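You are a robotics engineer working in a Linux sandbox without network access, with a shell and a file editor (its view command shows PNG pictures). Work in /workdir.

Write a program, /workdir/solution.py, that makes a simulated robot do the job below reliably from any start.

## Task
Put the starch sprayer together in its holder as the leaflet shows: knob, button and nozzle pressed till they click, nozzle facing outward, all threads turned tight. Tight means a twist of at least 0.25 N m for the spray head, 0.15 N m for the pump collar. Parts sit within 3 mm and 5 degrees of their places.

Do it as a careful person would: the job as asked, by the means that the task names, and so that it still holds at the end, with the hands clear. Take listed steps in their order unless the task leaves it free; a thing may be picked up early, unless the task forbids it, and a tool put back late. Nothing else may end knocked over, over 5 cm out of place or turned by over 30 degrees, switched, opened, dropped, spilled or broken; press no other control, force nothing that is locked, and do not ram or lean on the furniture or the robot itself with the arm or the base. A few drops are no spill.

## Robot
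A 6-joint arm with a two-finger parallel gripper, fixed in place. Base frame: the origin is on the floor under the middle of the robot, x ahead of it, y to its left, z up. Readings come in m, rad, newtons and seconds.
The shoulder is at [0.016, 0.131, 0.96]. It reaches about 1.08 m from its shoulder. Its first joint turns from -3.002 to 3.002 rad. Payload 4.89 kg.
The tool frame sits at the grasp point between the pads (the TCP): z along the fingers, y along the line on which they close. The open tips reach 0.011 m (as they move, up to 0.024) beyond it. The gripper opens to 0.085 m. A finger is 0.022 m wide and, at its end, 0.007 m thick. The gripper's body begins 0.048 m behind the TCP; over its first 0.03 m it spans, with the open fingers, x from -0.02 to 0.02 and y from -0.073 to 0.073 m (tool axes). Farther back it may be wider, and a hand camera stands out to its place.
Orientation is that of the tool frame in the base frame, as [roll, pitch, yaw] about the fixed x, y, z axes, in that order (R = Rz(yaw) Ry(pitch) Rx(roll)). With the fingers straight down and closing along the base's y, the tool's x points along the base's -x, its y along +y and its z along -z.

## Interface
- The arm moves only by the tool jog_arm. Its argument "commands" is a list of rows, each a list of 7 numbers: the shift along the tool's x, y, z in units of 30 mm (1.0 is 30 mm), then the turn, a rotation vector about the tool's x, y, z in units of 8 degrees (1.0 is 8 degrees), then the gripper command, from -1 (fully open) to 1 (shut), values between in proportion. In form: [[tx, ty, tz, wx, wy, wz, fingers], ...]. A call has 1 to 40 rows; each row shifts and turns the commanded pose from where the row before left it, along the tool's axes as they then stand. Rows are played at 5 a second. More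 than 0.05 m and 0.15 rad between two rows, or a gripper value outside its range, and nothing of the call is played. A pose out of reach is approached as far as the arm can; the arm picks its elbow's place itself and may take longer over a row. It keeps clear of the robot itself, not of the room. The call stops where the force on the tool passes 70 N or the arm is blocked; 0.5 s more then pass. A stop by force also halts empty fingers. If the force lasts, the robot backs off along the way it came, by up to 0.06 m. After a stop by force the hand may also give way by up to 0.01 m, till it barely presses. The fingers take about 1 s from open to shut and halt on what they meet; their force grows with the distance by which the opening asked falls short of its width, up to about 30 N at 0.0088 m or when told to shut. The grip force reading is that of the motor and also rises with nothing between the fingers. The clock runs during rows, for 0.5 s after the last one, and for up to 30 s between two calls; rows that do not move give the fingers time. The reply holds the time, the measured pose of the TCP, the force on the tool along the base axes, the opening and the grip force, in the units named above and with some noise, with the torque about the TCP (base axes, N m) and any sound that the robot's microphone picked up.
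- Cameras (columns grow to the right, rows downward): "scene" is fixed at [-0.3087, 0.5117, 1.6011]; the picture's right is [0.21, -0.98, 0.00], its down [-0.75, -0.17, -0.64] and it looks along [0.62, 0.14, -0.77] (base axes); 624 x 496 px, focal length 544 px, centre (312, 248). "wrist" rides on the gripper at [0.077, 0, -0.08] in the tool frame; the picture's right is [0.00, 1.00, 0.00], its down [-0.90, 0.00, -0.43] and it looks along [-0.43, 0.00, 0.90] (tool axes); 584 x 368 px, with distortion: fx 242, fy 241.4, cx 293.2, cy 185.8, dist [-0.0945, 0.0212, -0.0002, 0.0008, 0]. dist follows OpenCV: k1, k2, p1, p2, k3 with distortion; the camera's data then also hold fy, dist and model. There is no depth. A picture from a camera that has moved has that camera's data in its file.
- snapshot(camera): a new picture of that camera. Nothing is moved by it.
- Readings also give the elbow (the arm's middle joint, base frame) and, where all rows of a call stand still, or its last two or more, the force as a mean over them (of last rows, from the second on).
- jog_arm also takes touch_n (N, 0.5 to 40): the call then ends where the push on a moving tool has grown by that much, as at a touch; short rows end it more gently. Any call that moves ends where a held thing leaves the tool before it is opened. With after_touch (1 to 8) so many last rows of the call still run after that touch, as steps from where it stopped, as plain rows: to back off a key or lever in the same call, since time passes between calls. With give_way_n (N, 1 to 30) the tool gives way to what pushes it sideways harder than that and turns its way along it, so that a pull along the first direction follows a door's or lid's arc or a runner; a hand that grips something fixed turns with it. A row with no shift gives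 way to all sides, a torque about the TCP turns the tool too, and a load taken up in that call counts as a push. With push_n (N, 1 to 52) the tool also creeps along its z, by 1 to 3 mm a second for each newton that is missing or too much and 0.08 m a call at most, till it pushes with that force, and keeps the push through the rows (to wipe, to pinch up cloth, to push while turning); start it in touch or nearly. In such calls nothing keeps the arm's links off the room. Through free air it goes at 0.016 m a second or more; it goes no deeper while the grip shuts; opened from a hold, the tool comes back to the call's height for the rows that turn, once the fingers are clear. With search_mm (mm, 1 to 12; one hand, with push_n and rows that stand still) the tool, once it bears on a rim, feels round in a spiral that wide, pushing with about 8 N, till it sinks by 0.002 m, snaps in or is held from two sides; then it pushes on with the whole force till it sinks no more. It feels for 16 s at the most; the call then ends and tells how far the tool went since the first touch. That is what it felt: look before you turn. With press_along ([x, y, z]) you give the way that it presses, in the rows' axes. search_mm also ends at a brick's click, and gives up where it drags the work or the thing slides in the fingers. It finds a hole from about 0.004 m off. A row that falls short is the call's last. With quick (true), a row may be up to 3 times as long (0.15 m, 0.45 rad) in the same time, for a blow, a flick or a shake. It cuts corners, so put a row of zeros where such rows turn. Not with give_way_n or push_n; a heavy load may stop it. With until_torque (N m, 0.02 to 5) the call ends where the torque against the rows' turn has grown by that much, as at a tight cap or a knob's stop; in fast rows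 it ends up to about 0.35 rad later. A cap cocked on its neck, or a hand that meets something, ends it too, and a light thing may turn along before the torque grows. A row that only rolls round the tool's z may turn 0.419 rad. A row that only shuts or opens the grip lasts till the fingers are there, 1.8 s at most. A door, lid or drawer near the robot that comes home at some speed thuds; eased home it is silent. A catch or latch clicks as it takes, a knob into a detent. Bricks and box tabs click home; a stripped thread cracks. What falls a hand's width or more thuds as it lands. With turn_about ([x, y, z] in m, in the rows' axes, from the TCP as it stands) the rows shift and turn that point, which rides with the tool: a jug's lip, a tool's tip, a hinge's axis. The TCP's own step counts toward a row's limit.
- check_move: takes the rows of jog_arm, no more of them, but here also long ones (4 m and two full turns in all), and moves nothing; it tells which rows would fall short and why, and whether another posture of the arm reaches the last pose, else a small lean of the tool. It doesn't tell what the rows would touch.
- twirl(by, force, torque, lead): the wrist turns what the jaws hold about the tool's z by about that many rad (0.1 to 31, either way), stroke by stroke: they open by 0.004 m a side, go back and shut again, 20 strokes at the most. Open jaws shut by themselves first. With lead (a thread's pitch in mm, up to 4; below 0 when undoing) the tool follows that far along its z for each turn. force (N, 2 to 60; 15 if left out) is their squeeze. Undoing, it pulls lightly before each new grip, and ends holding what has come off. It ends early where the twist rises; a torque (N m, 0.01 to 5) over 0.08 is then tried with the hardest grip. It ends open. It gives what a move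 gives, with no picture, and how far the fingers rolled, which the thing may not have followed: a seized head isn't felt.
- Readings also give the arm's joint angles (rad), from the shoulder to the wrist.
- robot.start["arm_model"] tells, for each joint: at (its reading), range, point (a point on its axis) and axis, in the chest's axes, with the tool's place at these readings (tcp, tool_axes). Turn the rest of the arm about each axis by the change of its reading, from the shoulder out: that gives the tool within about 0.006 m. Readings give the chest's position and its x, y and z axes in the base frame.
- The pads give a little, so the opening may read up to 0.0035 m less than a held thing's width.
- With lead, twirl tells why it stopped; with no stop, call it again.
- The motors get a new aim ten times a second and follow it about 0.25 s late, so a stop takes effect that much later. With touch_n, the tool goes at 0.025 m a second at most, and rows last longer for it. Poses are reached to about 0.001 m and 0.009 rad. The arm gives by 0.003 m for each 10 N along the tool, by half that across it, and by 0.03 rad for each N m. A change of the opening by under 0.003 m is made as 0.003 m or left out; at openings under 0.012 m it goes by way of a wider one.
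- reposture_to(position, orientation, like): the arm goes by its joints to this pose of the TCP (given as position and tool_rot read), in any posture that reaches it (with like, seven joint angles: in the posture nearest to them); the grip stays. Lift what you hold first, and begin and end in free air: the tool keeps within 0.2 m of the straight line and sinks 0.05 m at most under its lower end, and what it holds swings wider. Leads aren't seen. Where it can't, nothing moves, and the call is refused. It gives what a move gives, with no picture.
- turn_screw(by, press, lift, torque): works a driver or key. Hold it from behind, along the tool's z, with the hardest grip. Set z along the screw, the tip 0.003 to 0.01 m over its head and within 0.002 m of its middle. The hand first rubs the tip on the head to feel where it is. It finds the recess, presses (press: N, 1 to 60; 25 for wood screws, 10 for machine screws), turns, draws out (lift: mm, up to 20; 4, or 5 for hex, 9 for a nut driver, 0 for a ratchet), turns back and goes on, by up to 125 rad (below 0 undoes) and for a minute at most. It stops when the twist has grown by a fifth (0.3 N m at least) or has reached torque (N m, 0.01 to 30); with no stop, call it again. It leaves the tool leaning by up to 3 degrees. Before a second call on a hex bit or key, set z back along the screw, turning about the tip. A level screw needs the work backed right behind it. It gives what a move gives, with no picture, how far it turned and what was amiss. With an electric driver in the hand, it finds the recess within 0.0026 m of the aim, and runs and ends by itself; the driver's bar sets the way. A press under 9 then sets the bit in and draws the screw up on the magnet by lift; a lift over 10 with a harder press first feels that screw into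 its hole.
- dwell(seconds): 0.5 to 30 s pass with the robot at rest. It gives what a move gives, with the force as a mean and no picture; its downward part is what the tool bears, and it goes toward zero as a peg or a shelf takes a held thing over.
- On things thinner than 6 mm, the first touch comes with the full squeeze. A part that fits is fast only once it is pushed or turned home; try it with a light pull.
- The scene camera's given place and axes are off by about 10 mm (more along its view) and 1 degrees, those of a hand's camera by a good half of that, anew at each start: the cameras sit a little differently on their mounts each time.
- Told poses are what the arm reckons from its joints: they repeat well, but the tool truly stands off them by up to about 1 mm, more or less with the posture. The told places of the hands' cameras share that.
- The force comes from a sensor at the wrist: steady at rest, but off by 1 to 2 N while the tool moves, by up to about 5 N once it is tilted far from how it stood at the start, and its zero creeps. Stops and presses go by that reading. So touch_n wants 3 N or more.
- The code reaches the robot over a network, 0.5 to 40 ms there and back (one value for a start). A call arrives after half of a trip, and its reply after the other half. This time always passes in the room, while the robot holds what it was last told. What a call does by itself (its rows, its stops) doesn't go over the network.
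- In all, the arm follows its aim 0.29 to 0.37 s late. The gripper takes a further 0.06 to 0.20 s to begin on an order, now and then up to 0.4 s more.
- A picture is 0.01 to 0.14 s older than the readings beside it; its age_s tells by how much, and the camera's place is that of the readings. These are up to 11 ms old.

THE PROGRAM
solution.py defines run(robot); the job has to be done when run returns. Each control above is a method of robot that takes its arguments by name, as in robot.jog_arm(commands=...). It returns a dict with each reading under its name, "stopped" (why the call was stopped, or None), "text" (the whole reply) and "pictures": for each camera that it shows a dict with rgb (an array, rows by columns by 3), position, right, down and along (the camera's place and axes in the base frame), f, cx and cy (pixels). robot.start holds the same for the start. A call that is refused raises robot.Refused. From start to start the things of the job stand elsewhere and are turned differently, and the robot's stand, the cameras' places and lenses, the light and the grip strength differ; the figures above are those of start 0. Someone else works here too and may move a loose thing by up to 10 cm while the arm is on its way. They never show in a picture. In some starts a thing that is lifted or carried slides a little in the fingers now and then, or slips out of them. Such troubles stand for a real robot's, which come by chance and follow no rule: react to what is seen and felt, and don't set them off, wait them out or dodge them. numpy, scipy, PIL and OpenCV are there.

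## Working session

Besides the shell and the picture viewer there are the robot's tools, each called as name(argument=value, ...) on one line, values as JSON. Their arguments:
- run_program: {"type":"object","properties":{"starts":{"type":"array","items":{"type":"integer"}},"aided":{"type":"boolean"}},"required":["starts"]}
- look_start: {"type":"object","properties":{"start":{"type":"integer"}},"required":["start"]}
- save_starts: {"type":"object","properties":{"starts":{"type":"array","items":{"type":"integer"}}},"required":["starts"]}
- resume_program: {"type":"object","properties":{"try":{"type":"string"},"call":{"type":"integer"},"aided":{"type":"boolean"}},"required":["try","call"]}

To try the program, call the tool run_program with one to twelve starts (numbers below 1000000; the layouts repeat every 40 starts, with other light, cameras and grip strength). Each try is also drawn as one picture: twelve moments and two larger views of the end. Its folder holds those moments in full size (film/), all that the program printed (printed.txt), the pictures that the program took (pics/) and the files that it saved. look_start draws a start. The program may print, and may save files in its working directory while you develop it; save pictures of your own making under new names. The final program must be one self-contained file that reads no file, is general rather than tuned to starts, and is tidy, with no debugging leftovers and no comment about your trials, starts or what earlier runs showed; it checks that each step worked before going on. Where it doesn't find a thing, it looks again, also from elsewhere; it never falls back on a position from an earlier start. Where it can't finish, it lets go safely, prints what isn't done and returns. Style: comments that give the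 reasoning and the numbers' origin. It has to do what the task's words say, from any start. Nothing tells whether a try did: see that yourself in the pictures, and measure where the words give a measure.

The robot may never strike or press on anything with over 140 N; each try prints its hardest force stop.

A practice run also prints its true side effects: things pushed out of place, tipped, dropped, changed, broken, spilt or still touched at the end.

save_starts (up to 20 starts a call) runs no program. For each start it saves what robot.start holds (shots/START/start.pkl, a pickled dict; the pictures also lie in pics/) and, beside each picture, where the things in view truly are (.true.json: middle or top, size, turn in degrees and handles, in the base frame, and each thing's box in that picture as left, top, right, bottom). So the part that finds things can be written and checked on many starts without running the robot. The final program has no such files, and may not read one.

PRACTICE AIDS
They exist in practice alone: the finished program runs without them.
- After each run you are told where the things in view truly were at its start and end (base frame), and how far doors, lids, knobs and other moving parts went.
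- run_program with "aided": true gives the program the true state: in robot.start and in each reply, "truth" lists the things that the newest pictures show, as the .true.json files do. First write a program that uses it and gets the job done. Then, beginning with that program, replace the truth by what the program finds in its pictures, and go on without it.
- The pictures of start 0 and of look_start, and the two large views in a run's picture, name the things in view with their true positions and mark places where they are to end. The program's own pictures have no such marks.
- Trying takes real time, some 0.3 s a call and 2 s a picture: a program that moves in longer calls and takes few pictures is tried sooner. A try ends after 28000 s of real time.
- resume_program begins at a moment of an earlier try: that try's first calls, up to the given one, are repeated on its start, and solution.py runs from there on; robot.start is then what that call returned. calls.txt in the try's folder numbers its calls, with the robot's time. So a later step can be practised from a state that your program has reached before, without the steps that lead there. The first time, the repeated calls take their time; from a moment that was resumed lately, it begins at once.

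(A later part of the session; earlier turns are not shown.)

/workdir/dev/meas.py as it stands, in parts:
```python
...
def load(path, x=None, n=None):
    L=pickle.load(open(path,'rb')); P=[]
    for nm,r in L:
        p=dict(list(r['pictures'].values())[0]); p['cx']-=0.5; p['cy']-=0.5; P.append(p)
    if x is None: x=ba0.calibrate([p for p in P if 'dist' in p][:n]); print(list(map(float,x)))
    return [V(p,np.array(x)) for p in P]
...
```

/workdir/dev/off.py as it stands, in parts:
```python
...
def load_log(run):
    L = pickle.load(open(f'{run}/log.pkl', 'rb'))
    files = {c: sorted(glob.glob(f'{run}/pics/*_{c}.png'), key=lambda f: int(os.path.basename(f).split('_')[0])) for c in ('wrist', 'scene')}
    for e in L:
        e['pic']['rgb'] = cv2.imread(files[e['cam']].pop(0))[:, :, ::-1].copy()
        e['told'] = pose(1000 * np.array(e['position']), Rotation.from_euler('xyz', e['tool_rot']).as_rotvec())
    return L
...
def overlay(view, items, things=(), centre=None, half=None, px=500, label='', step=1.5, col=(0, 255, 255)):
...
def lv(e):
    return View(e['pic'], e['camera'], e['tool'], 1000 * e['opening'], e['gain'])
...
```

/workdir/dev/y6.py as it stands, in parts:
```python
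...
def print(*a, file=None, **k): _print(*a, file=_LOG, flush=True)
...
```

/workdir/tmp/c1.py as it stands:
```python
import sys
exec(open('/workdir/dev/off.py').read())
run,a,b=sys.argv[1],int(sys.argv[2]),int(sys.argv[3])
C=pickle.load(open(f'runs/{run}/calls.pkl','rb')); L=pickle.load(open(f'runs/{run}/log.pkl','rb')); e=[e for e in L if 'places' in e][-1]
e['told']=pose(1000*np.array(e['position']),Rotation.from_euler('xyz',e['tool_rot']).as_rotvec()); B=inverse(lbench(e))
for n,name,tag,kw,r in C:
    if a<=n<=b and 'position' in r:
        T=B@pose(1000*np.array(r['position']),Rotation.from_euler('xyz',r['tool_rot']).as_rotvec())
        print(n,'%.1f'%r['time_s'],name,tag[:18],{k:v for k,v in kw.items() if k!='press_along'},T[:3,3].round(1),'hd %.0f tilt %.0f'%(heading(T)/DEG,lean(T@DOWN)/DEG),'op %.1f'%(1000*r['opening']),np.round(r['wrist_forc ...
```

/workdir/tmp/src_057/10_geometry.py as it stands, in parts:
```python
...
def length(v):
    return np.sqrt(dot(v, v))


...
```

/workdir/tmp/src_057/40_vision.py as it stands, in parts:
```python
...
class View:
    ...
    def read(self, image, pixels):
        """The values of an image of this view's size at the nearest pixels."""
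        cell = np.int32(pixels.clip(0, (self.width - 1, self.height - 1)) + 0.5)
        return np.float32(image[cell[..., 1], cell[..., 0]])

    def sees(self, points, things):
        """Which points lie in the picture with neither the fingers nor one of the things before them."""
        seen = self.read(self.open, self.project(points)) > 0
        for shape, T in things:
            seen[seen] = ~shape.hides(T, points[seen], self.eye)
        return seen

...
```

```bash
cd /workdir && for s in 922 925 927 928 930 931 933 934 937; do echo == $s; python tmp/s1.py 059_start$s 330; done; cat src/50_finding.py
```

```text
== 922
0 ring 117 !slip (113,-57/33) h (0,0/4) OK
1 knob 413 !slip (-90,-144/91) h (-1,0/1) OK
2 button 513 !slip (94,-257/93) h (-50,0/1) OK
3 nozzle 611 !slip (-9,-171/178) M h (-75,-239/90) M h (-83,-254/0) h !slip (19,-142/91) h (54,0/1) (54,0/2) OK
== 925
0 tube 64 !slip (-204,121/0) h (0,0/0) OK
1 ring 158 !slip (96,-160/0) h (0,1/3) !the sealing ring lies  (0,0/3) OK
2 head 294 !slip (6,125/117) M h (-116,-242/90) h (0,1/0) (0,0/0) OK
3 button 632 !slip (99,117/179) M h (1,-278/94) M h (8,-289/94) h (-50,-1/1) OK
4 nozzle 799 !slip (40,-66/91) D (39,-66/91) D (40,-66/90) D (39,-66/90) D !gone (35,-68/90) D !gone (24,-73/90) M h (14,-221/91) h (54,5/1) (54,5/1) (54,4/0) OK
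== 927
0 tube 66 !slip (-84,-179/85) h (-1,0/1) OK
1 ring 168 !slip (102,-173/0) h (-1,0/8) !the sealing ring lies  (0,0/2) OK
2 button 564 !slip (169,-160/176) M h (103,-262/95) h (-50,-1/3) OK
== 928
0 button 167 !slip h
1 head 211 !slip (-27,94/0) !slip (-70,90/116) M h (-182,-278/91) h h (1,-1/0) (0,0/0) OK
2 plunger 449 !slip (-150,119/0) h (-1,-1/1) OK
3 nozzle 695 !slip (-35,-125/179) M h (15,-217/91) h (54,1/2) (53,0/1) (53,0/1) OK
== 930
0 head 212 !slip (140,-239/0) h (0,0/0) (0,0/0) OK
1 plunger 360 !slip (-150,119/0) h (0,0/0) OK
2 button 555 !slip (-80,-24/27) h (-50,-1/5) (-45,10/82) h (-49,1/5) OK
3 nozzle 727 !slip (218,15/90) M h (15,-239/90) h !gone (46,182/91) M h (12,-223/90) M h (-80,-251/0) h (55,0/2) OK
== 931
0 ring 116 !slip (141,57/0) h (0,0/3) OK
1 head 262 !slip (170,131/0) h h (0,0/0) (0,0/0) OK
2 barrel 368 !slip (-105,99/90) h (0,0/0) OK
3 plunger 461 !slip !the pump plunger is no !the pump plunger is no !the pump plunger could
== 933
0 tube 65 !slip (-207,-79/0) h (1,0/1) OK
1 ring 162 !slip (116,-56/30) h (0,0/4) OK
2 plunger 368 !slip (-79,87/90) h (0,0/0) OK
3 knob 517 !slip (36,-174/91) h (0,0/2) OK
4 button 615 !slip (97,-199/94) h (-51,-2/3) OK
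5 nozzle 711 !slip (32,-151/90) M h (-79,-247/0) h (55,2/1) OK
== 934
0 ring 115 !slip (122,-85/0) h (0,0/2) OK
1 head 247 !slip (-27,114/90) M h (55,-271/0) h (0,0/0) (0,0/0) OK
2 plunger 434 !slip !gone !gone !gone !gone !gone !gone (-151,118/3) !slip !gone !gone !gone !gone !gone !gone !the pump plunger is no !the pump plunger is no !the pump plunger could
== 937
0 barrel 259 !slip (-1,95/88) h (0,-1/0) OK
1 collar 398 !slip (193,-39/0) h h (1,-1/3) (0,0/7) OK
2 button 561 !slip (48,-119/176) M h (83,-262/94) h (-50,-1/2) OK


# ---------------------------------------------------------------- finding things

def ramp(value, zero, one):
    """A soft threshold: 0 at `zero`, 1 at `one`."""
    return np.clip((value - zero) / (one - zero), 0, 1)


def best(candidates):
    """Of (score, pose) pairs, the one that scores highest."""
    return max(candidates, key=lambda candidate: candidate[0], default=(0, None))


def peaks(scores, places, apart, count):
    """Indices of the highest scores above zero whose places lie well apart."""
    scores, found = scores.copy(), []
    while len(found) < count and scores.max(initial=0) > 0:
        found.append(np.argmax(scores))
        scores[length(places - places[found[-1]]) < apart] = 0
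    return found


def climb(score, poses, spread, rounds, settle=lambda poses: poses):
    """Random search: keeps the best poses and tries others around them, ever nearer.
    `spread` is in mm along and degrees about the frame's axes."""
    random = np.random.default_rng(1)
    for k in range(rounds):
        kept = np.resize(poses[np.argsort(-in_batches(score, poses))[:12]], (300, 4, 4))
        jolt = random.normal(size=(300, 6)) * spread * 0.65 ** k
        jolt[:12] = 0
        poses = settle(pose(kept[:, :3, 3] + jolt[:, :3], jolt[:, 3:] * DEG) @ pose(-kept[:, :3, 3]) @ kept)
    return poses[np.argmax(score(poses))]


def find_bench(view, reach, turn, height):
    """How well the fixture's edges match the view, and its pose, sought within `reach` mm and `turn` degrees.

    Whatever the light's cast, the wooden stands are browner than the table round them and than the bottle."""
    red, green, blue = cv2.split(view.rgb)
    brown = cv2.GaussianBlur(ramp(np.minimum(red - green, green - blue) / (red + 20), 0, 0.3), (0, 0), 2)
    around = np.column_stack(grid(np.arange(-220, 190, 45.0), np.arange(-200, 170, 45.0), [0]))
    around = np.vstack([around[FIXTURE.distance(around) > 20], np.tile([0, 0, 75], (12, 1))])  # table and bottle
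    wood = FIXTURE.filling(40)

    def colour(poses):
        inside, outside = (view.read(brown, view.project(carry(poses, points))).mean(-1) for points in (wood, around))
        return inside - outside

    def score(poses):
        return colour(poses) + rough_match(LANDMARKS, poses, view, 12)

    x, y, turn = grid(*[np.arange(-reach, reach + 1, 20.0)] * 2, np.arange(-turn, turn + 1, 10) * DEG)
    places = np.column_stack([x, y, 0 * x + height])
    shown = view.sees(places, [])
    poses = pose(places[shown], np.outer(turn[shown], UP))
    found = []
    ends = carry(poses, np.array([[-150.0, 0, 0], [0, 0, 0]])).reshape(-1, 6)  # of the rack and the holder
    for k in peaks(in_batches(colour, poses), ends, 70, 12):
        T = climb(score, poses[k:k + 1], (12, 12, 0, 0, 0, 6), 7)
        T = fit(LANDMARKS, T, [view], [(BOTTLE, T)], (10, 10, 10, 1, 1, 3), (3, 2, 1.5, 1))
        share, count = edge_support(LANDMARKS, T, [view], [(BOTTLE, T)])
        found.append((share * min(1, count / 300), stood(T, height)))  # under 300 points, little of it is in view
    return best(found)


def evidence(part, view):
    """How much each pixel looks like the part (0 to 1). The views are balanced so that the table reads 128."""
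    if part not in view.evidence:
        hue, saturation, value = cv2.split(cv2.cvtColor(view.rgb / 128, cv2.COLOR_RGB2HSV))
        if part.colour == "black":
            like = ramp(value, 0.6, 0.4) * ramp(saturation, 0.45, 0.25)
        elif part.colour == "grey":  # like the table: only light and shade set it off
            around = cv2.medianBlur(np.uint8(np.clip(100 * value, 1, 255)), 41) / 100
            like = ramp(np.abs(value / around - 1), 0.03, 0.25) * ramp(saturation, 0.45, 0.25)
        else:
            middle, width = part.colour
            like = np.exp(-0.5 * (wrap((hue - middle) * DEG) / (width * DEG)) ** 2) * ramp(saturation, 0.2, 0.45)
        view.evidence[part] = np.float16(cv2.GaussianBlur(np.float32(like), (0, 0), 1))
    return view.evidence[part]


def colour_support(part, T, views, things):
    """The share of the part's visible body that has its colour. Where a bright colour burns out at the camera's 255,
    its hue shifts, so such a pixel can speak for the part but hardly against it."""
    body, agreeing, count = carry(T, part.flesh), 0.0, 5.0  # the 5 keeps a few lucky points from counting as proof
    for view in views:
        pixels = view.project(body[view.sees(body, things)])
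        marks, raw = view.read(evidence(part, view), pixels), view.read(view.raw, pixels)
        burnt = (raw.max(-1) > 245) & (raw.min(-1) < 215)  # and yet not white
        agreeing += marks.sum()
        count += np.where(burnt, marks.clip(min=0.1), 1).sum()
    return agreeing / count


def likeness(part, poses, views):
    """For many poses at once, how well the views show the part there by its colour and its edges."""
    step = length(part.high - part.low) / 12
    return sum((0.5 * view.read(evidence(part, view), view.project(carry(poses, part.flesh))).mean(-1)
                + rough_match(part, poses, view, step) for view in views), np.zeros(len(poses)))


def likely_spots(part, views, first, things, heights, count):
    """Points over the bench, well apart, at which the views agree on the part's colour.
    Those that lacked it in the `first` views come first."""
    def marks(view):
        return view.read(evidence(part, view) * view.open, view.project(spots))

    def agreement(some):
        total, sightings = np.zeros(len(spots)), 1
        for view in some:
            behind = view.eye + (spots - view.eye) * view.eye[2] / (view.eye[2] - spots[:, 2:] + 1e-9)
            seen = view.sees(behind if part.colour in ("black", "grey") else spots, things)  # against bare table
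            total, sightings = total + seen * marks(view), sightings + seen
        return total / sightings

    spots = np.column_stack(grid(np.arange(-450, 297, 5.0), np.arange(-405, 270, 5.0), heights))
    spots = spots[sum(marks(view) for view in views) > 0.8]  # about one clear sighting
    score = agreement(views) - 0.15
    found = peaks(score - agreement(first), spots[:, :2], 25, count)
    found += [k for k in peaks(score, spots[:, :2], 25, count) if np.all(length(spots[found] - spots[k]) > 10)]
    return spots[found]


def pose_at(part, spot, views, things, posture):
    """The pose that best explains the views, given that some bit of the part is at the spot, and that it is
    "upright", "lying" or "any way" up."""
    views = sorted((v for v in views if v.sees(spot[None], things)[0]), key=lambda v: length(v.eye - spot))[:4]

    def score(poses):
        return likeness(part, poses @ pose(-part.middle), views)

    def settle(poses):
        """What is nearly down on the bench, or sunk in it, rests on it."""
        lowest = carry(poses, part.skin - part.middle)[..., 2].min(-1)
        poses[:, 2, 3] -= lowest * (lowest < 6)
        return poses

    random = np.random.default_rng(2)
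    count = 300 if posture == "upright" else 2500
    turns = about("z", random.uniform(-np.pi, np.pi, count))
    if posture != "upright":
        tips = np.arccos(random.uniform(-1.2, 1.2, count).clip(-1, 1) * (posture != "lying"))
        turns = turns @ about("y", tips) @ turns[::-1]
    poses = pose(spot) @ turns @ pose(part.middle - random.choice(part.flesh, count))
    if posture == "upright":
        poses[:, 2, 3] = part.middle[2] + part.stands
        T = climb(score, poses, (5, 5, 0, 0, 0, 20), 4)
    else:
        sway = 15 * (posture != "lying")
        T = climb(score, settle(poses), (5, 5, 3, sway, sway, 15), 6, settle)
    return T @ pose(-part.middle)


def other_ways(part, T, views, may_flip):
    """The pose T with those that are easily taken for it: end for end, and spun about the part's axis."""
    ends = [T, T @ along("z", part.high[2]) @ DOWN] if may_flip else [T]
    spins = [end @ about("z", np.arange(0, 360, 3) * DEG) for end in ends if not part.round]
    return ends + [poses[np.argmax(likeness(part, poses, views))] for poses in spins]


def pose_in_hand(part, expected, view, tips):
    """The held part's pose: it may have slid along the pads, and a long one may have swung between them."""
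    pivot = view.tool @ along("z", tips - 5)

    def likeliest(*ranges):
        x, z, swing = grid(*ranges)
        poses = pivot @ pose(np.column_stack([x, 0 * x, z])) @ about("y", swing * DEG) @ inverse(pivot) @ expected
        return poses[np.argmax(likeness(part, poses, [view]))]

    # Each try has a start, its freedom and the doubt against it. Across the pads, which are 22 mm wide, a part
    # can slide 14 mm at most and still be held.
    spin = 0.01 if part.round else 2
    level, free = (1, 0.3, 0.01, 0.01, 0.01, spin), (2, 0.3, 2, 1, 4, spin)
    tries = [(expected, level, 0), (likeliest(np.arange(-14, 14.1, 0.5), [0], [0]), level, 0.5), (expected, free, 1.3)]
    if part.high[2] > 40:
        tries += [(likeliest(np.arange(-12, 13, 2), np.arange(0, 11, 2), swings), free, 1.5)
                  for swings in ([0], np.r_[-12:13:3, -90:91:7.5])]
    found = []
    for T, slack, doubt in tries:
        T = fit(part, T, [view], [], slack, (3, 2, 1.5, 1, 1, 0.7), view.tool)
        share, count = edge_support(part, T, [view], [])
        # One picture tells depth and swing poorly. A change must explain it better than chance would, and
        # chance goes with the root of the number of edge points in sight.
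        found.append((share - doubt / np.sqrt(count + 1), T))
    return best(found)[1]


def white_balance(views):
    """Gains that make the grey table read 128 in each channel."""
    table = np.column_stack(grid(np.arange(-250, 280, 15.0), np.arange(-380, 180, 15.0), [0]))
    things = [(FIXTURE, HERE), (BOTTLE, HERE)]
    return 128 / np.median(np.vstack([v.read(v.rgb, v.project(table[v.sees(table, things)])) for v in views]), 0)


def find_nearby(shape, views, xs, ys, turns, step):
    """Of all these places and turns on the bench, the one at which the shape best matches the views."""
    x, y, turn = grid(xs, ys, turns * DEG)
    poses = pose(np.column_stack([x, y, 0 * x]), np.outer(turn, UP))
    return poses[np.argmax(in_batches(lambda some: sum(rough_match(shape, some, view, step) for view in views), poses))]


def find_leaflet(views, things):
    """The leaflet leans somewhere at the back of the bench, and the hand has to keep off it."""
    T = find_nearby(SHEET, views, np.arange(-60, 100, 5.0), np.arange(150, 260, 4.0), np.arange(-9, 9.1, 1), 30)
    return fit(SHEET, T, views, things, (10, 10, 0.01, 0.01, 0.01, 2), (3, 2, 1.5, 1))
```

```bash
cd /workdir && python tmp/c1.py 059_start934 849 858 | cut -c1-260; python tmp/c1.py 059_start934 426 434 | cut -c1-260; python - <<'E'
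import pickle,numpy as np
for s in (931,934,928,930):
    C=pickle.load(open(f'runs/059_start{s}/calls.pkl','rb')); last=None
    for c in C:
        for t in c[4].get('truth') or []:
            if t['name']=='pump plunger':
                k=(tuple(t['centre']),t['tilt'])
                if k!=last and t['centre'][2]<0.83: print(s,c[0],c[2][:20],k,t['foot_top_z'])
                last=k
E
cat dev/off.py | head -80; cat tmp/n4.py
```

```text
850 1757.3 jog_arm pick pump plunger {'commands': 1} [-155.7  113.5  154.5] hd 40 tilt 3 op 27.3 [ 0.   0.8 -0.1]  
851 1759.0 jog_arm approach  {'commands': 5, 'touch_n': 5} [-155.3  115.6  134.6] hd 40 tilt 3 op 27.3 [-0.1  1.   0. ]  
852 1760.5 jog_arm pick pump plunger {'commands': 1} [-155.2  115.5  134.6] hd 40 tilt 3 op 8.9 [0.1 0.  0.4]  
853 1761.7 jog_arm pick pump plunger {'commands': 3} [-156.4  113.5  159.9] hd 40 tilt 3 op 8.9 [ 0.4  0.7 -0.7]  
854 1762.9 jog_arm pick pump plunger {'commands': 3} [-156.3  114.   220.6] hd 40 tilt 3 op 0.0 [0.  0.7 0.1]  stopped in row 3: the held thing left the tool; the commanded pose is now the measured one
855 1764.4 jog_arm pick pump plunger {'commands': 4} [-156.3  113.9  220.6] hd 40 tilt 3 op 0.0 [ 0.6  0.8 -0.5]  
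856 1767.9 dwell pick pump plunger {'seconds': 3} [-156.3  113.9  220.6] hd 40 tilt 3 op 0.0 [ 0.2  0.6 -0.6]  
857 1770.0 jog_arm take_stock  {'commands': 1} [-156.3  113.9  220.6] hd 40 tilt 3 op 85.3 [0.5 0.8 0.1]  
858 1774.5 jog_arm take_stock  {'commands': 18} [   0.  -169.8  249.2] hd -90 tilt 0 op 85.3 [ 0.4  1.1 -0.4]  
426 794.7 jog_arm pick pump plunger {'commands': 1} [-150.6  119.5  143.5] hd -140 tilt 0 op 26.5 [0.1 0.3 0.2]  
427 796.2 jog_arm approach  {'commands': 4, 'touch_n': 5} [-150.5  119.7  123.6] hd -140 tilt 0 op 26.5 [0.  0.3 0.7]  
428 797.7 jog_arm pick pump plunger {'commands': 1} [-150.4  119.8  123.7] hd -140 tilt 0 op 8.9 [-0.1  0.   0.3]  
429 799.0 jog_arm pick pump plunger {'commands': 3} [-150.4  119.8  148.1] hd -140 tilt 0 op 8.9 [ 0.3  0.  -0.3]  
430 800.4 jog_arm pick pump plunger {'commands': 4} [-150.2  119.5  209.1] hd -140 tilt 0 op 8.9 [ 0.   0.2 -0.7]  
431 803.6 jog_arm insert pump plunge {'commands': 7} [-66.2  54.1 252.1] hd -148 tilt 0 op 20.5 [-0.1  0.5  0. ]  
432 804.9 jog_arm insert pump plunge {'commands': 1} [-66.2  54.1 252.1] hd -148 tilt 0 op 0.0 [0.1 0.5 0.1]  
433 806.4 jog_arm insert pump plunge {'commands': 4} [-66.2  54.1 252.1] hd -148 tilt 0 op 0.0 [ 0.1  0.4 -0.2]  
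434 809.9 dwell insert pump plunge {'seconds': 3} [-66.2  54.1 252.1] hd -148 tilt 0 op 0.0 [0.1 0.6 0. ]  
931 1 find_the_bench  ((0.095, 0.88, 0.8), 0) [0.746, 0.854]
931 456 pick pump plunger ((0.095, 0.88, 0.825), 1) [0.771, 0.879]
931 458 insert pump plunger ((0.097, 0.884, 0.812), 11) [0.758, 0.867]
934 1 find_the_bench  ((0.583, 0.59, 0.8), 0) [0.746, 0.854]
934 428 pick pump plunger ((0.583, 0.591, 0.8), 0) [0.746, 0.854]
934 429 pick pump plunger ((0.583, 0.591, 0.825), 0) [0.771, 0.879]
934 431 insert pump plunger ((0.579, 0.591, 0.811), 3) [0.757, 0.866]
934 854 pick pump plunger ((0.586, 0.594, 0.813), 11) [0.758, 0.868]
934 855 pick pump plunger ((0.583, 0.596, 0.811), 3) [0.757, 0.866]
928 1 find_the_bench  ((0.045, 0.83, 0.8), 0) [0.746, 0.854]
928 445 pick pump plunger ((0.045, 0.83, 0.825), 0) [0.771, 0.879]
928 446 pick pump plunger ((0.045, 0.83, 0.8), 0) [0.746, 0.854]
928 490 pick pump plunger ((0.045, 0.831, 0.825), 0) [0.771, 0.879]
930 1 find_the_bench  ((0.145, 0.83, 0.8), 0) [0.746, 0.854]
930 356 pick pump plunger ((0.145, 0.83, 0.825), 1) [0.77, 0.879]
930 357 pick pump plunger ((0.145, 0.83, 0.8), 0) [0.746, 0.854]
930 405 pick pump plunger ((0.145, 0.83, 0.825), 0) [0.771, 0.879]
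"""offline helpers: load the sources and a run's pictures"""
import glob, pickle, json, time, sys, os
for _f in sorted(glob.glob('/workdir/src/*.py')): exec(compile(open(_f).read(), _f, 'exec'))
exec(open('/workdir/dev/spy.py').read())
sys.path.insert(0, '/workdir/dev'); from sheet import sheet
np.set_printoptions(suppress=True, precision=2, linewidth=170)
I4 = np.eye(4)
def load_log(run):
    L = pickle.load(open(f'{run}/log.pkl', 'rb'))
    files = {c: sorted(glob.glob(f'{run}/pics/*_{c}.png'), key=lambda f: int(os.path.basename(f).split('_')[0])) for c in ('wrist', 'scene')}
    for e in L:
        e['pic']['rgb'] = cv2.imread(files[e['cam']].pop(0))[:, :, ::-1].copy()
        e['told'] = pose(1000 * np.array(e['position']), Rotation.from_euler('xyz', e['tool_rot']).as_rotvec())
    return L
def mk_view(e, bench, mount, gain=1.0):
    if e['cam'] == 'scene': return View(e['pic'], inverse(bench) @ camera_pose(e['pic']))
    return View(e['pic'], inverse(bench) @ camera_pose(e['pic']) @ mount, inverse(bench) @ e['told'], 1000 * e['opening'], gain)
def vec(T): return np.r_[T[:3, 3], Rotation.from_matrix(T[:3, :3]).as_rotvec() / DEG]
def overlay(view, items, things=(), centre=None, half=None, px=500, label='', step=1.5, col=(0, 255, 255)):
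    im = np.uint8(view.rgb.clip(0, 255))[:, :, ::-1].copy()
    if centre is None: s = px / view.width; M = np.array([[s, 0, (s-1)/2], [0, s, (s-1)/2]]); size = (px, int(view.height * s))
    else:
        c = view.project(np.array(centre, float)); hp = half * view.matrix[0, 0] / length(centre - view.eye); s = px / (2 * hp)
        M = np.array([[s, 0, px / 2 - s * c[0]], [0, s, px / 2 - s * c[1]]]); size = (px, px)
    im = cv2.warpAffine(im, M, size, flags=cv2.INTER_CUBIC)
    for shape, T in items:
        P, W = shape.edges(T, view.eye, step); P = P[length(W) > 0]; P = P[view.sees(P, [(shape, T)] + [t for t in things if t[0] is not shape])]
        for q in view.project(P) * s + M[:, 2]: cv2.circle(im, (int(q[0] * 16), int(q[1] * 16)), 10, col, -1, cv2.LINE_AA, 4)
    cv2.putText(im, label, (5, 15), 0, 0.5, (0, 255, 0), 1)
    return im

def dimfit(make, x0, data, reaches=(2, 1.5, 1, 1, 0.7, 0.7), slack=2.0, free=None, step=1.5):
    """data: list of [T, views, things]; fits the dimensions x and (by `free` slack) each pose"""
    x = np.array(x0, float); ch = np.zeros(len(x) + 6 * len(data))
    for reach in reaches:
        S = make(*x); D = [make(*(x + 1e-3 * np.eye(len(x))[k])) for k in range(len(x))]; rows = []
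        for i, (T, views, things) in enumerate(data):
            for v in views:
                P, W = S.edges(T, v.eye, step); seen = v.sees(P, [(S, T)] + things) & (length(W) > 0)
                if not seen.any(): continue
                px, n = v.normals(P[seen], W[seen]); off, clear = v.edge_near(px, n, reach)
                push = np.column_stack([dot(v.project(P[seen] + 0.1 * k) - px, n) / 0.1 for k in np.eye(3)])
                J = np.zeros((len(px), len(ch)))
                for k, d in enumerate(D):
                    Q = d.edges(T, v.eye, step)[0]
                    if Q.shape == P.shape: J[:, k] = dot((Q - P)[seen], push) / 1e-3
                J[:, len(x) + 6 * i:len(x) + 6 * i + 6] = pose_slopes(P[seen], push, T); rows.append((J, off, clear))
        st = best_step(rows, reach, np.r_[np.full(len(x), slack), np.tile(free if free is not None else [1e-3] * 6, len(data))], ch); ch += st; x += st[:len(x)]
        for i, d in enumerate(data): s6 = st[len(x) + 6 * i:][:6]; d[0] = d[0] @ pose(s6[:3], s6[3:] * DEG)
    return x
def calibrated(run):
    """log, mount, bench for an aided run whose first pictures are the survey"""
    L = load_log(run); f = f'{run}/cal.pkl'
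    if not os.path.exists(f):
        W = [e for e in L if e['tag'] == 'survey']; mount = calibrate([e['pic'] for e in W]); b = true_bench(L[0])
        T, seat = fit_mount(LANDMARKS, I4, [mk_view(e, b, mount) for e in W], [(BOTTLE, I4)], (3, 2, 1.5, 1, .7, .7))
        pickle.dump((mount @ seat, b @ pose(T[:3, 3], (0, 0, heading(T)))), open(f, 'wb'))
    return (L, *pickle.load(open(f, 'rb')))
def survey_views(run, tag='survey'):
    L, mount, bench = calibrated(run); W = [e for e in L if e['tag'] == tag]
    V = [mk_view(e, bench, mount) for e in W]; g = white_balance(V)
    P = {}
    for e in L[:12]: P.update(true_places(e, bench))
    return [mk_view(e, bench, mount, g) for e in W], P, (L, mount, bench, g)
def lv(e):
    return View(e['pic'], e['camera'], e['tool'], 1000 * e['opening'], e['gain'])
BYNAME = {p.name: p for p in PARTS}
def lplaces(e):
    out = {}
    for k, T in e['places'].items(): out[BYNAME[k] if k in BYNAME else [FIXTURE, BOTTLE, ROOM, LEAFLET][k]] = T
    return out
def lbench(e): return e['told'] @ inverse(e['tool'])
def ltruth(e, part):
    t = true_things(e).get(part.name)
    return t and (carry(inverse(lbench(e)), 1000 * np.array([t['centre']]))[0], t['tilt'], t['yaw'], t)
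class _NoArm:
    def jaws(s, *a): pass
def mk_cell(places, views=(), done=(), cls=None):
    c = (cls or Cell).__new__(cls or Cell); c.places = dict(places); c.views = list(views); c.done = list(done); c.unsure = set(); c.refuted = {p: [] for p in PARTS}; c.held = None; c.first = []; c.likeliest = {p: [pose((0,0,100))] for p in PARTS}; c.likeliest[PLUNGER] += [stood(hole.at, PLUNGER.stands) for hole in RACK_HOLES]
    c.random = np.random.default_rng(0); c.arm = _NoArm(); c.tour = lambda *a: []; c.fast = set(); return c
__name__='x'
exec(open('/workdir/tmp/n3.py').read())
for c in cases[int(sys.argv[1])::2]:
    part=BYNAME[c['part']]; V=views(c['es']); F=views(c['first']); P=lplaces(c); T0=P.pop(part,None)
    row=[]
    for first in ([],F):
        cell=mk_cell(P,V); cell.first=first; cell.likeliest[part]=[T0] if T0 is not None else []
        t=time.process_time(); cell.search(part,False)
        if part in cell.places:
            T=cell.places[part]; d=length(carry(T,part.middle[None])[0]-c['true']); row.append((int(d),round(float(cell.quality(part,T,V)),2),int(lean(T)/DEG)))
        else: row.append(None)
        row.append(int(time.process_time()-t))
    print('BAD ' if any(r is None or r[0]>12 for r in row[::2]) else 'ok  ',c['run'],c['n'],c['part'],c['true'].round(),c['tilt'],row,flush=True)
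```

```bash
cd /workdir && cat src/10_geometry.py | sed -n 1,150p; cat tmp/n3.py; cat dev/ed.py
```

```text
"""Puts the starch sprayer together in its holder, in the leaflet's order.

The scene camera finds the holder. The hand camera is then calibrated on the holder and the rack, and finds the parts
by laying models of their edges and colours over its pictures. Each step is a loop: look at the part, do the next
thing that it needs (take it, set it in, press it, turn it), and look again. A step is done only when its part is seen
in its seat and any click or twist that goes with it was heard or felt. The same loop deals with a part that was
moved or that slipped from the fingers.

Lengths are in mm, angles in rad, and poses are 4 x 4 matrices. Places are in the bench frame: its origin is on the
bench top under the holder's middle, x points to the side wall, y to the leaflet and z up.
"""
from dataclasses import dataclass
from functools import partial
from itertools import product

import cv2
import numpy as np
from scipy.optimize import least_squares
from scipy.spatial.transform import Rotation

DEG = np.pi / 180
UP = np.array([0.0, 0.0, 1.0])
HERE = np.eye(4)


class Trouble(Exception):
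    """A step did not work; the text says what was seen or felt."""


class Lost(Trouble):
    """A part was looked for from many places, in vain."""


# ---------------------------------------------------------------- poses

def pose(at=(0, 0, 0), turn=(0, 0, 0)):
    """4 x 4 pose from a place and a rotation vector; stacks of either give a stack of poses."""
    at, turn = np.broadcast_arrays(np.asarray(at, float), np.asarray(turn, float))
    T = np.zeros(at.shape[:-1] + (4, 4))
    T[..., :3, :3] = Rotation.from_rotvec(turn.reshape(-1, 3).copy()).as_matrix().reshape(at.shape + (3,))
    T[..., :3, 3], T[..., 3, 3] = at, 1
    return T


def about(axis, angle):
    """Turn (or stack of turns) about the x, y or z axis."""
    return pose(turn=np.multiply.outer(angle, np.eye(3)["xyz".index(axis)]))


def along(axis, length):
    """Shift (or stack of shifts) along the x, y or z axis."""
    return pose(np.multiply.outer(length, np.eye(3)["xyz".index(axis)]))


def inverse(T):
    out = np.zeros_like(T)
    out[..., :3, :3] = T[..., :3, :3].swapaxes(-1, -2)
    out[..., :3, 3] = -np.einsum("...ji,...j->...i", T[..., :3, :3], T[..., :3, 3])
    out[..., 3, 3] = 1
    return out


def carry(T, points):
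    """Points (n x 3) moved by a pose, or by each pose of a stack."""
    return points @ T[..., :3, :3].swapaxes(-1, -2) + T[..., None, :3, 3]


def dot(a, b):
    return np.einsum("...i,...i->...", a, b)


def length(v):
    return np.sqrt(dot(v, v))


def unit(v):
    return v / (length(v)[..., None] + 1e-12)


def wrap(angle):
    return (angle + np.pi) % (2 * np.pi) - np.pi


def heading(T):
    return np.arctan2(T[..., 1, 0], T[..., 0, 0])


def lean(T):
    """Angle between a pose's z axis and straight up."""
    return np.arccos(np.clip(T[..., 2, 2], -1, 1))


def angle_between(a, b):
    """The turn that takes one pose's axes into another's."""
    return np.arccos(np.clip((np.einsum("...ij,...ij->...", a[..., :3, :3], b[..., :3, :3]) - 1) / 2, -1, 1))


def raised(T, height):
    return along("z", height) @ T


def stood(T, height):
    """The same place and heading, exactly upright."""
    return pose((*T[:2, 3], height), heading(T) * UP)


def grid(*axes):
    """Every combination of the given values, one flat array for each."""
    return [a.ravel() for a in np.meshgrid(*axes, indexing="ij")]


def in_batches(function, poses):
    """A function's results for many poses, worked out a few hundred at a time to spare the memory."""
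    return np.concatenate([function(some) for some in np.array_split(poses, len(poses) // 400 + 1)])


DOWN = about("x", np.pi)  # fingers straight down, hand camera on the +x side


# ---------------------------------------------------------------- solids

class Solid:
    """Something with bounds in its own axes and a pose within the shape that it belongs to."""

    def __init__(self, low, high, at=HERE):
        self.low, self.high, self.at, self.back = np.array(low, float), np.array(high, float), at, inverse(at)
        self.middle = (self.low + self.high) / 2

    def span(self, points, eye, inset):
        """Where the sight lines from points to the eye enter and leave the bounds, as fractions of the way."""
        way = eye - points + 1e-9
        a, b = (self.low + inset - points) / way, (self.high - inset - points) / way
        return np.minimum(a, b).max(-1).clip(min=0), np.maximum(a, b).min(-1).clip(max=1)


class Box(Solid):
    """A block that fills its bounds."""

    def distance(self, points):
        out = np.abs(points - self.middle) - (self.high - self.low) / 2
        inside = np.maximum(np.maximum(out[..., 0], out[..., 1]), out[..., 2])
        return length(np.maximum(out, 0)) + np.minimum(inside, 0)

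    def hides(self, points, eye):
        enter, leave = self.span(points, eye, np.minimum(0.4, self.high - self.middle))  # so as not to hide its edges
        return enter < leave

    def edges(self, eye, step):
        """Points on the twelve edges and the edges' directions. The corners, often rounded, are left out."""
        points, ways = [], []
exec(open('/workdir/dev/off.py').read())
cases=pickle.load(open('tmp/search.pkl','rb'))
def views(es):
    out=[]
    for e in es:
        e=dict(e,pic=dict(e['pic'],rgb=cv2.imread(e['file'])[:,:,::-1].copy())); out.append(lv(e))
    return out
def scores(part, views, things, spots):
    marks = np.array([view.read(evidence(part, view) * view.open, view.project(spots)) for view in views]); seen=[]
    for view in views:
        behind = view.eye + (spots - view.eye) * view.eye[2] / (view.eye[2] - spots[:, 2:] + 1e-9)
        seen.append(view.sees(behind if part.colour in ("black", "grey") else spots, things))
    return np.sum(marks * seen, 0) / (np.sum(seen, 0) + 1)
if __name__=='__main__':
  for c in cases[int(sys.argv[1])::2]:
    part=BYNAME[c['part']]; V=views(c['es']); F=views(c['first']); P=lplaces(c); things=[(s,t) for s,t in P.items() if s is not part]
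    spots = np.column_stack(grid(np.arange(-450, 297, 5.0), np.arange(-405, 270, 5.0), [5, 13, 25, 40, 82, 95, 125, 160]))
    spots=spots[sum(v.read(evidence(part, v) * v.open, v.project(spots)) for v in V)>0.8]
    now,was=scores(part,V,things,spots),scores(part,F,things,spots)
    res=[]
    for s in (now-0.15,now-was-0.08):
        ks=peaks(s,spots[:,:2],25,12); d=length((spots[ks]-c['true'])[:,:2]) if ks else np.array([]); hit=np.flatnonzero(d<length(part.high-part.low)/2+5)
        res.append((int(hit[0]) if len(hit) else -1, round(float(s[ks[hit[0]]]),2) if len(hit) else 0))
    if res[0][0]!=0 or res[1][0]!=0: print(c['run'],c['n'],c['part'],c['true'].round(),c['tilt'],res)
def sub(f, a, b):
    f='/workdir/src/'+[x for x in __import__('os').listdir('/workdir/src') if x.startswith(str(f))][0] if isinstance(f,int) else f
    s=open(f).read(); assert s.count(a)==1, (f, a, s.count(a)); open(f,'w').write(s.replace(a,b))
def cut(f, start, end, new):
    f='/workdir/src/'+[x for x in __import__('os').listdir('/workdir/src') if x.startswith(str(f))][0] if isinstance(f,int) else f
    s=open(f).read(); assert s.count(start)==1,(start,s.count(start)); a=s.index(start); b=s.index(end,a+1) if end else len(s); open(f,'w').write(s[:a]+new+s[b:])
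```

```bash
cd /workdir && cat > tmp/p1.py <<'E'
exec(open('/workdir/dev/off.py').read())
ims=[]
for run,rng in (('059_start931',(461,530)),('059_start934',(519,531)),('059_start934',(830,844))):
    L=load_log('runs/'+run)
    es=[e for e in L if rng[0]<=e['n']<=rng[1] and 'camera' in e]
    es=sorted(es,key=lambda e:length(e['camera'][:3,3]-(-150,120,90)))
    k=0
    for e in es:
        v=lv(e)
        if v.sees(np.array([[-150,120,100.]]),[])[0] and k<4:
            ims.append(overlay(v,[],centre=(-150,120,80),half=70,px=320,label=f"{run[-3:]} {e['n']}")); k+=1
    while len(ims)%4: ims.append(np.zeros((320,320,3),np.uint8))
cv2.imwrite('tmp/v.png',np.vstack([np.hstack(ims[i:i+4]) for i in range(0,len(ims),4)]))
E
python tmp/p1.py
```

```text
(no output)
```

View /workdir/tmp/v.png

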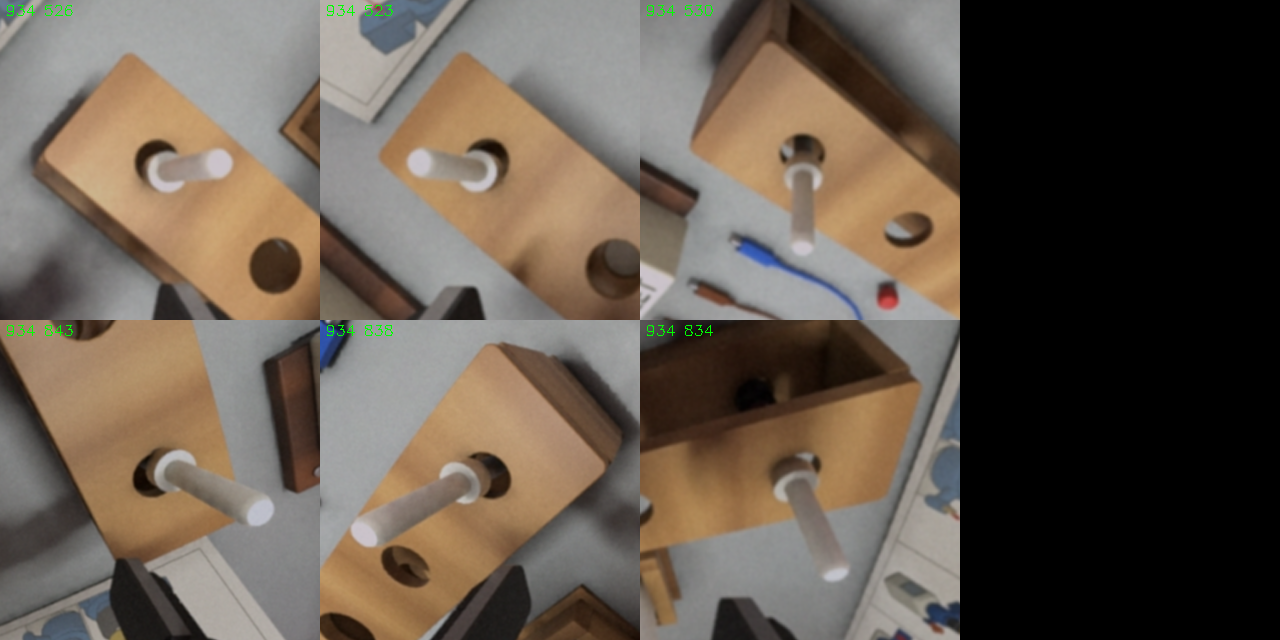

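```bash
cd /workdir && grep -l "search.pkl" tmp/*.py; cat tmp/n2.py; sed -n 95,227p src/40_vision.py
```

```text
tmp/n2.py
tmp/n3.py
"""collects search cases: the first six take_stock views after a part was lost"""
exec(open('/workdir/dev/off.py').read())
import re
cases=[]
for f in sorted(glob.glob('runs/0[345]*/dev.txt')):
    r=f[:-8]
    if not os.path.exists(r+'/log.pkl'): continue
    ev=[(int(m.group(1)),m.group(2)) for m in re.finditer(r'\[(\d+) .*TROUBLE the (\w+ \w+) (?:left the fingers|is not where|is not under)',open(f).read())]
    if not ev: continue
    L=pickle.load(open(r+'/log.pkl','rb')); W=[e for e in L if e['cam']=='wrist']
    files=sorted(glob.glob(f'{r}/pics/*_wrist.png'), key=lambda f: int(os.path.basename(f).split('_')[0]))
    if len(files)!=len(W) or not any(e['truth'] for e in W): continue
    for e,fn in zip(W,files): e['file']=fn; e['told']=pose(1000*np.array(e['position']),Rotation.from_euler('xyz',e['tool_rot']).as_rotvec())
    all_views(W); first=[e for e in W if e['tag'].startswith('calibrate')][:6]; seen=set()
    for n,name in ev:
        es=[e for e in W if e['n']>n][:6]
        if len(es)<6 or not all(e['tag'].startswith('take_stock') for e in es): continue
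        ts=[t for t in (ltruth(e,BYNAME[name]) for e in es) if t]
        if not ts: continue
        key=(name,*np.round(ts[0][0]/8))
        if key in seen: continue
        seen.add(key)
        P=[e for e in W if e['n']<=n and 'places' in e][-1]['places']
        cases.append(dict(run=r[5:],n=n,part=name,true=ts[0][0],tilt=ts[0][1],es=es,first=first,places=P))
pickle.dump(cases,open('tmp/search.pkl','wb')); print(len(cases))
import collections; print(collections.Counter(c['part'] for c in cases))
        return self.camera[:3, 3]

    def project(self, points):
        """Pixels of points; those behind the camera land outside the picture."""
        own = (points - self.eye) @ self.camera[:3, :3]
        depth = np.maximum(own[..., 2], 1e-3)
        x, y = np.clip(own[..., 0] / depth, -9, 9), np.clip(own[..., 1] / depth, -9, 9)
        k1, k2, p1, p2 = self.distortion[:4]
        r2 = x * x + y * y
        bulge = 1 + r2 * (k1 + r2 * k2)
        bent = np.stack([x * bulge + 2 * p1 * x * y + p2 * (r2 + 2 * x * x),
                         y * bulge + 2 * p2 * x * y + p1 * (r2 + 2 * y * y)], -1)
        return bent * np.diag(self.matrix)[:2] + self.matrix[:2, 2]

    def read(self, image, pixels):
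        """The values of an image of this view's size at the nearest pixels."""
        cell = np.int32(pixels.clip(0, (self.width - 1, self.height - 1)) + 0.5)
        return np.float32(image[cell[..., 1], cell[..., 0]])

    def sees(self, points, things):
        """Which points lie in the picture with neither the fingers nor one of the things before them."""
        seen = self.read(self.open, self.project(points)) > 0
        for shape, T in things:
            seen[seen] = ~shape.hides(T, points[seen], self.eye)
        return seen

    def normals(self, points, ways):
        """Pixels of edge points and the unit normals of their edges in the picture."""
        pixels = self.project(points)
        run = unit(self.project(points + 0.1 * ways) - pixels)
        return pixels, np.stack([run[..., 1], -run[..., 0]], -1)

    def edge_near(self, pixels, normals, reach):
        """How far along its normal each pixel has an edge of its own direction, and how clear that is (0 to 1)."""
        offsets = np.arange(-np.ceil(2.5 * reach) - 0.5, np.ceil(2.5 * reach) + 1, 0.5)
        spots = 2 * (pixels[:, None] + offsets[:, None] * normals[:, None]) + 0.5
        (left, top), (right, bottom) = np.int32(spots.min((0, 1))).clip(min=0), np.int32(spots.max((0, 1))) + 2
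        field = cv2.remap(np.float32(self.field[top:bottom, left:right]), np.float32(spots - (left, top)), None,
                          cv2.INTER_LINEAR)
        strength = np.sqrt(dot(field, doubled(normals)[:, None]).clip(min=0))
        before, here, after = strength[:, :-2], strength[:, 1:-1], strength[:, 2:]
        clear = here ** 2 / (here ** 2 + 0.03 ** 2) * ((here > before) & (here >= after))
        offset = offsets[1:-1] + 0.25 * (after - before) / np.maximum(2 * here - before - after, 1e-9)
        best = np.argmax(clear * here ** 0.3 * np.exp(-0.5 * (offset / reach) ** 2), 1)[:, None]
        clear = np.take_along_axis(clear, best, 1)[:, 0]
        return np.take_along_axis(offset, best, 1)[:, 0] * (clear > 0), clear


def doubled(normals):
    """Directions with their angles doubled, so that light-to-dark and dark-to-light edges count alike."""
    return np.stack([normals[..., 0] ** 2 - normals[..., 1] ** 2, 2 * normals[..., 0] * normals[..., 1]], -1)


def rough_match(shape, poses, view, step):
    """For many poses at once, how well the shape's edges run along the picture's, to about two pixels.
    Clutter and hidden edges average to nothing."""
    pixels, normals = view.normals(*shape.edges(poses, view.eye, step))
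    return np.mean(dot(view.read(view.soft_field, pixels), doubled(normals)), -1)


def match_edges(shape, T, view, things, reach):
    """Pairs the shape's visible edge points with the picture's edges. Gives the points, the pixels that each moves
    across its edge for a mm along x, y and z, how far off the picture's edge lies, and how clear that is."""
    points, ways = shape.edges(T, view.eye, np.clip(length(shape.high - shape.low) / 30, 1.5, 5))
    seen = length(ways) > 0
    seen[seen] = view.sees(points[seen], [(shape, T)] + things)
    points, ways = points[seen], ways[seen]
    if not len(points):
        return points, points, np.zeros(0), np.zeros(0)
    pixels, normals = view.normals(points, ways)
    push = np.column_stack([dot(view.project(points + 0.1 * k) - pixels, normals) / 0.1 for k in np.eye(3)])
    return (points, push, *view.edge_near(pixels, normals, reach))


def pose_slopes(points, push, pivot):
    """Pixels that edge points move for a mm along, and a degree about, each axis of the pivot."""
    push = push @ pivot[:3, :3]
    return np.hstack([push, np.cross(carry(inverse(pivot), points), push) * DEG])


def best_step(rows, reach, slack, so_far):
    """Least squares on (slopes, offsets, clearness) rows that ignores stray edges and keeps the sum of all steps
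    within about `slack`."""
    slope, offset, clear = (np.concatenate(column) for column in zip(*rows))
    step, stiffness = np.zeros(len(slack)), 1 / np.square(slack)
    for _ in range(4):
        weight = clear / (1 + ((offset - slope @ step) / (0.6 * reach)) ** 2) ** 2 / (2 * reach ** 2)
        step = np.linalg.solve(slope.T * weight @ slope + np.diag(stiffness),
                               slope.T * weight @ offset - stiffness * so_far)
    return step


def fit(shape, start, views, things, slack, reaches=(4, 3, 2, 1.5, 1, 1, 0.7), axes=HERE):
    """The pose near `start` that lays the shape's visible edges on those of the views.

    `slack` says how far it may plausibly stray: mm along and degrees about the three `axes`.
    `reaches` are the pixels within which edges are paired, round by round."""
    T, change, pivot = start, np.zeros(6), axes.copy()
    pivot[:3, 3] = carry(start, shape.middle[None])[0]
    for reach in reaches:
        matches = [match_edges(shape, T, view, things, reach) for view in views]
        rows = [(pose_slopes(points, push, pivot @ pose(change[:3])), offset, clear)
                for points, push, offset, clear in matches]
        change += best_step(rows, reach, slack, change)
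        T = pivot @ pose(change[:3], change[3:] * DEG) @ inverse(pivot) @ start
    return T


def edge_support(shape, T, views, things):
    """The share of the shape's visible edges that the views confirm, and how many points that rests on."""
    matches = [match_edges(shape, T, view, things, 0.8) for view in views]
    marks = np.concatenate([clear * np.exp(-0.5 * (offset / 0.8) ** 2) for _, _, offset, clear in matches])
    return marks.sum() / (len(marks) + 10), len(marks)  # the 10 keeps a few lucky points from counting as proof


def fit_mount(shape, T, views, things, reaches):
    """Fits a known shape and the hand camera's seat on its mount together, and corrects the views.
    Gives the shape's pose and the seat's correction in the camera's axes."""
    seat, change = np.eye(4), np.zeros(12)
    for reach in reaches:
        rows = []
        for view in views:
            points, push, offset, clear = match_edges(shape, T, view, things, reach)
            rows.append((np.hstack([pose_slopes(points, push, T), -pose_slopes(points, push, view.camera)]),
                         offset, clear))
        # The shape stands level on the bench; the seat has about the error that the robot's description gives it.
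        step = best_step(rows, reach, (20, 20, 5, 1, 1, 5, 6, 6, 6, 1, 1, 1), change)
        change += step
        T, nudge = T @ pose(step[:3], step[3:6] * DEG), pose(step[6:9], step[9:] * DEG)
        seat = seat @ nudge
        for view in views:
            view.camera = view.camera @ nudge
    return T, seat
```

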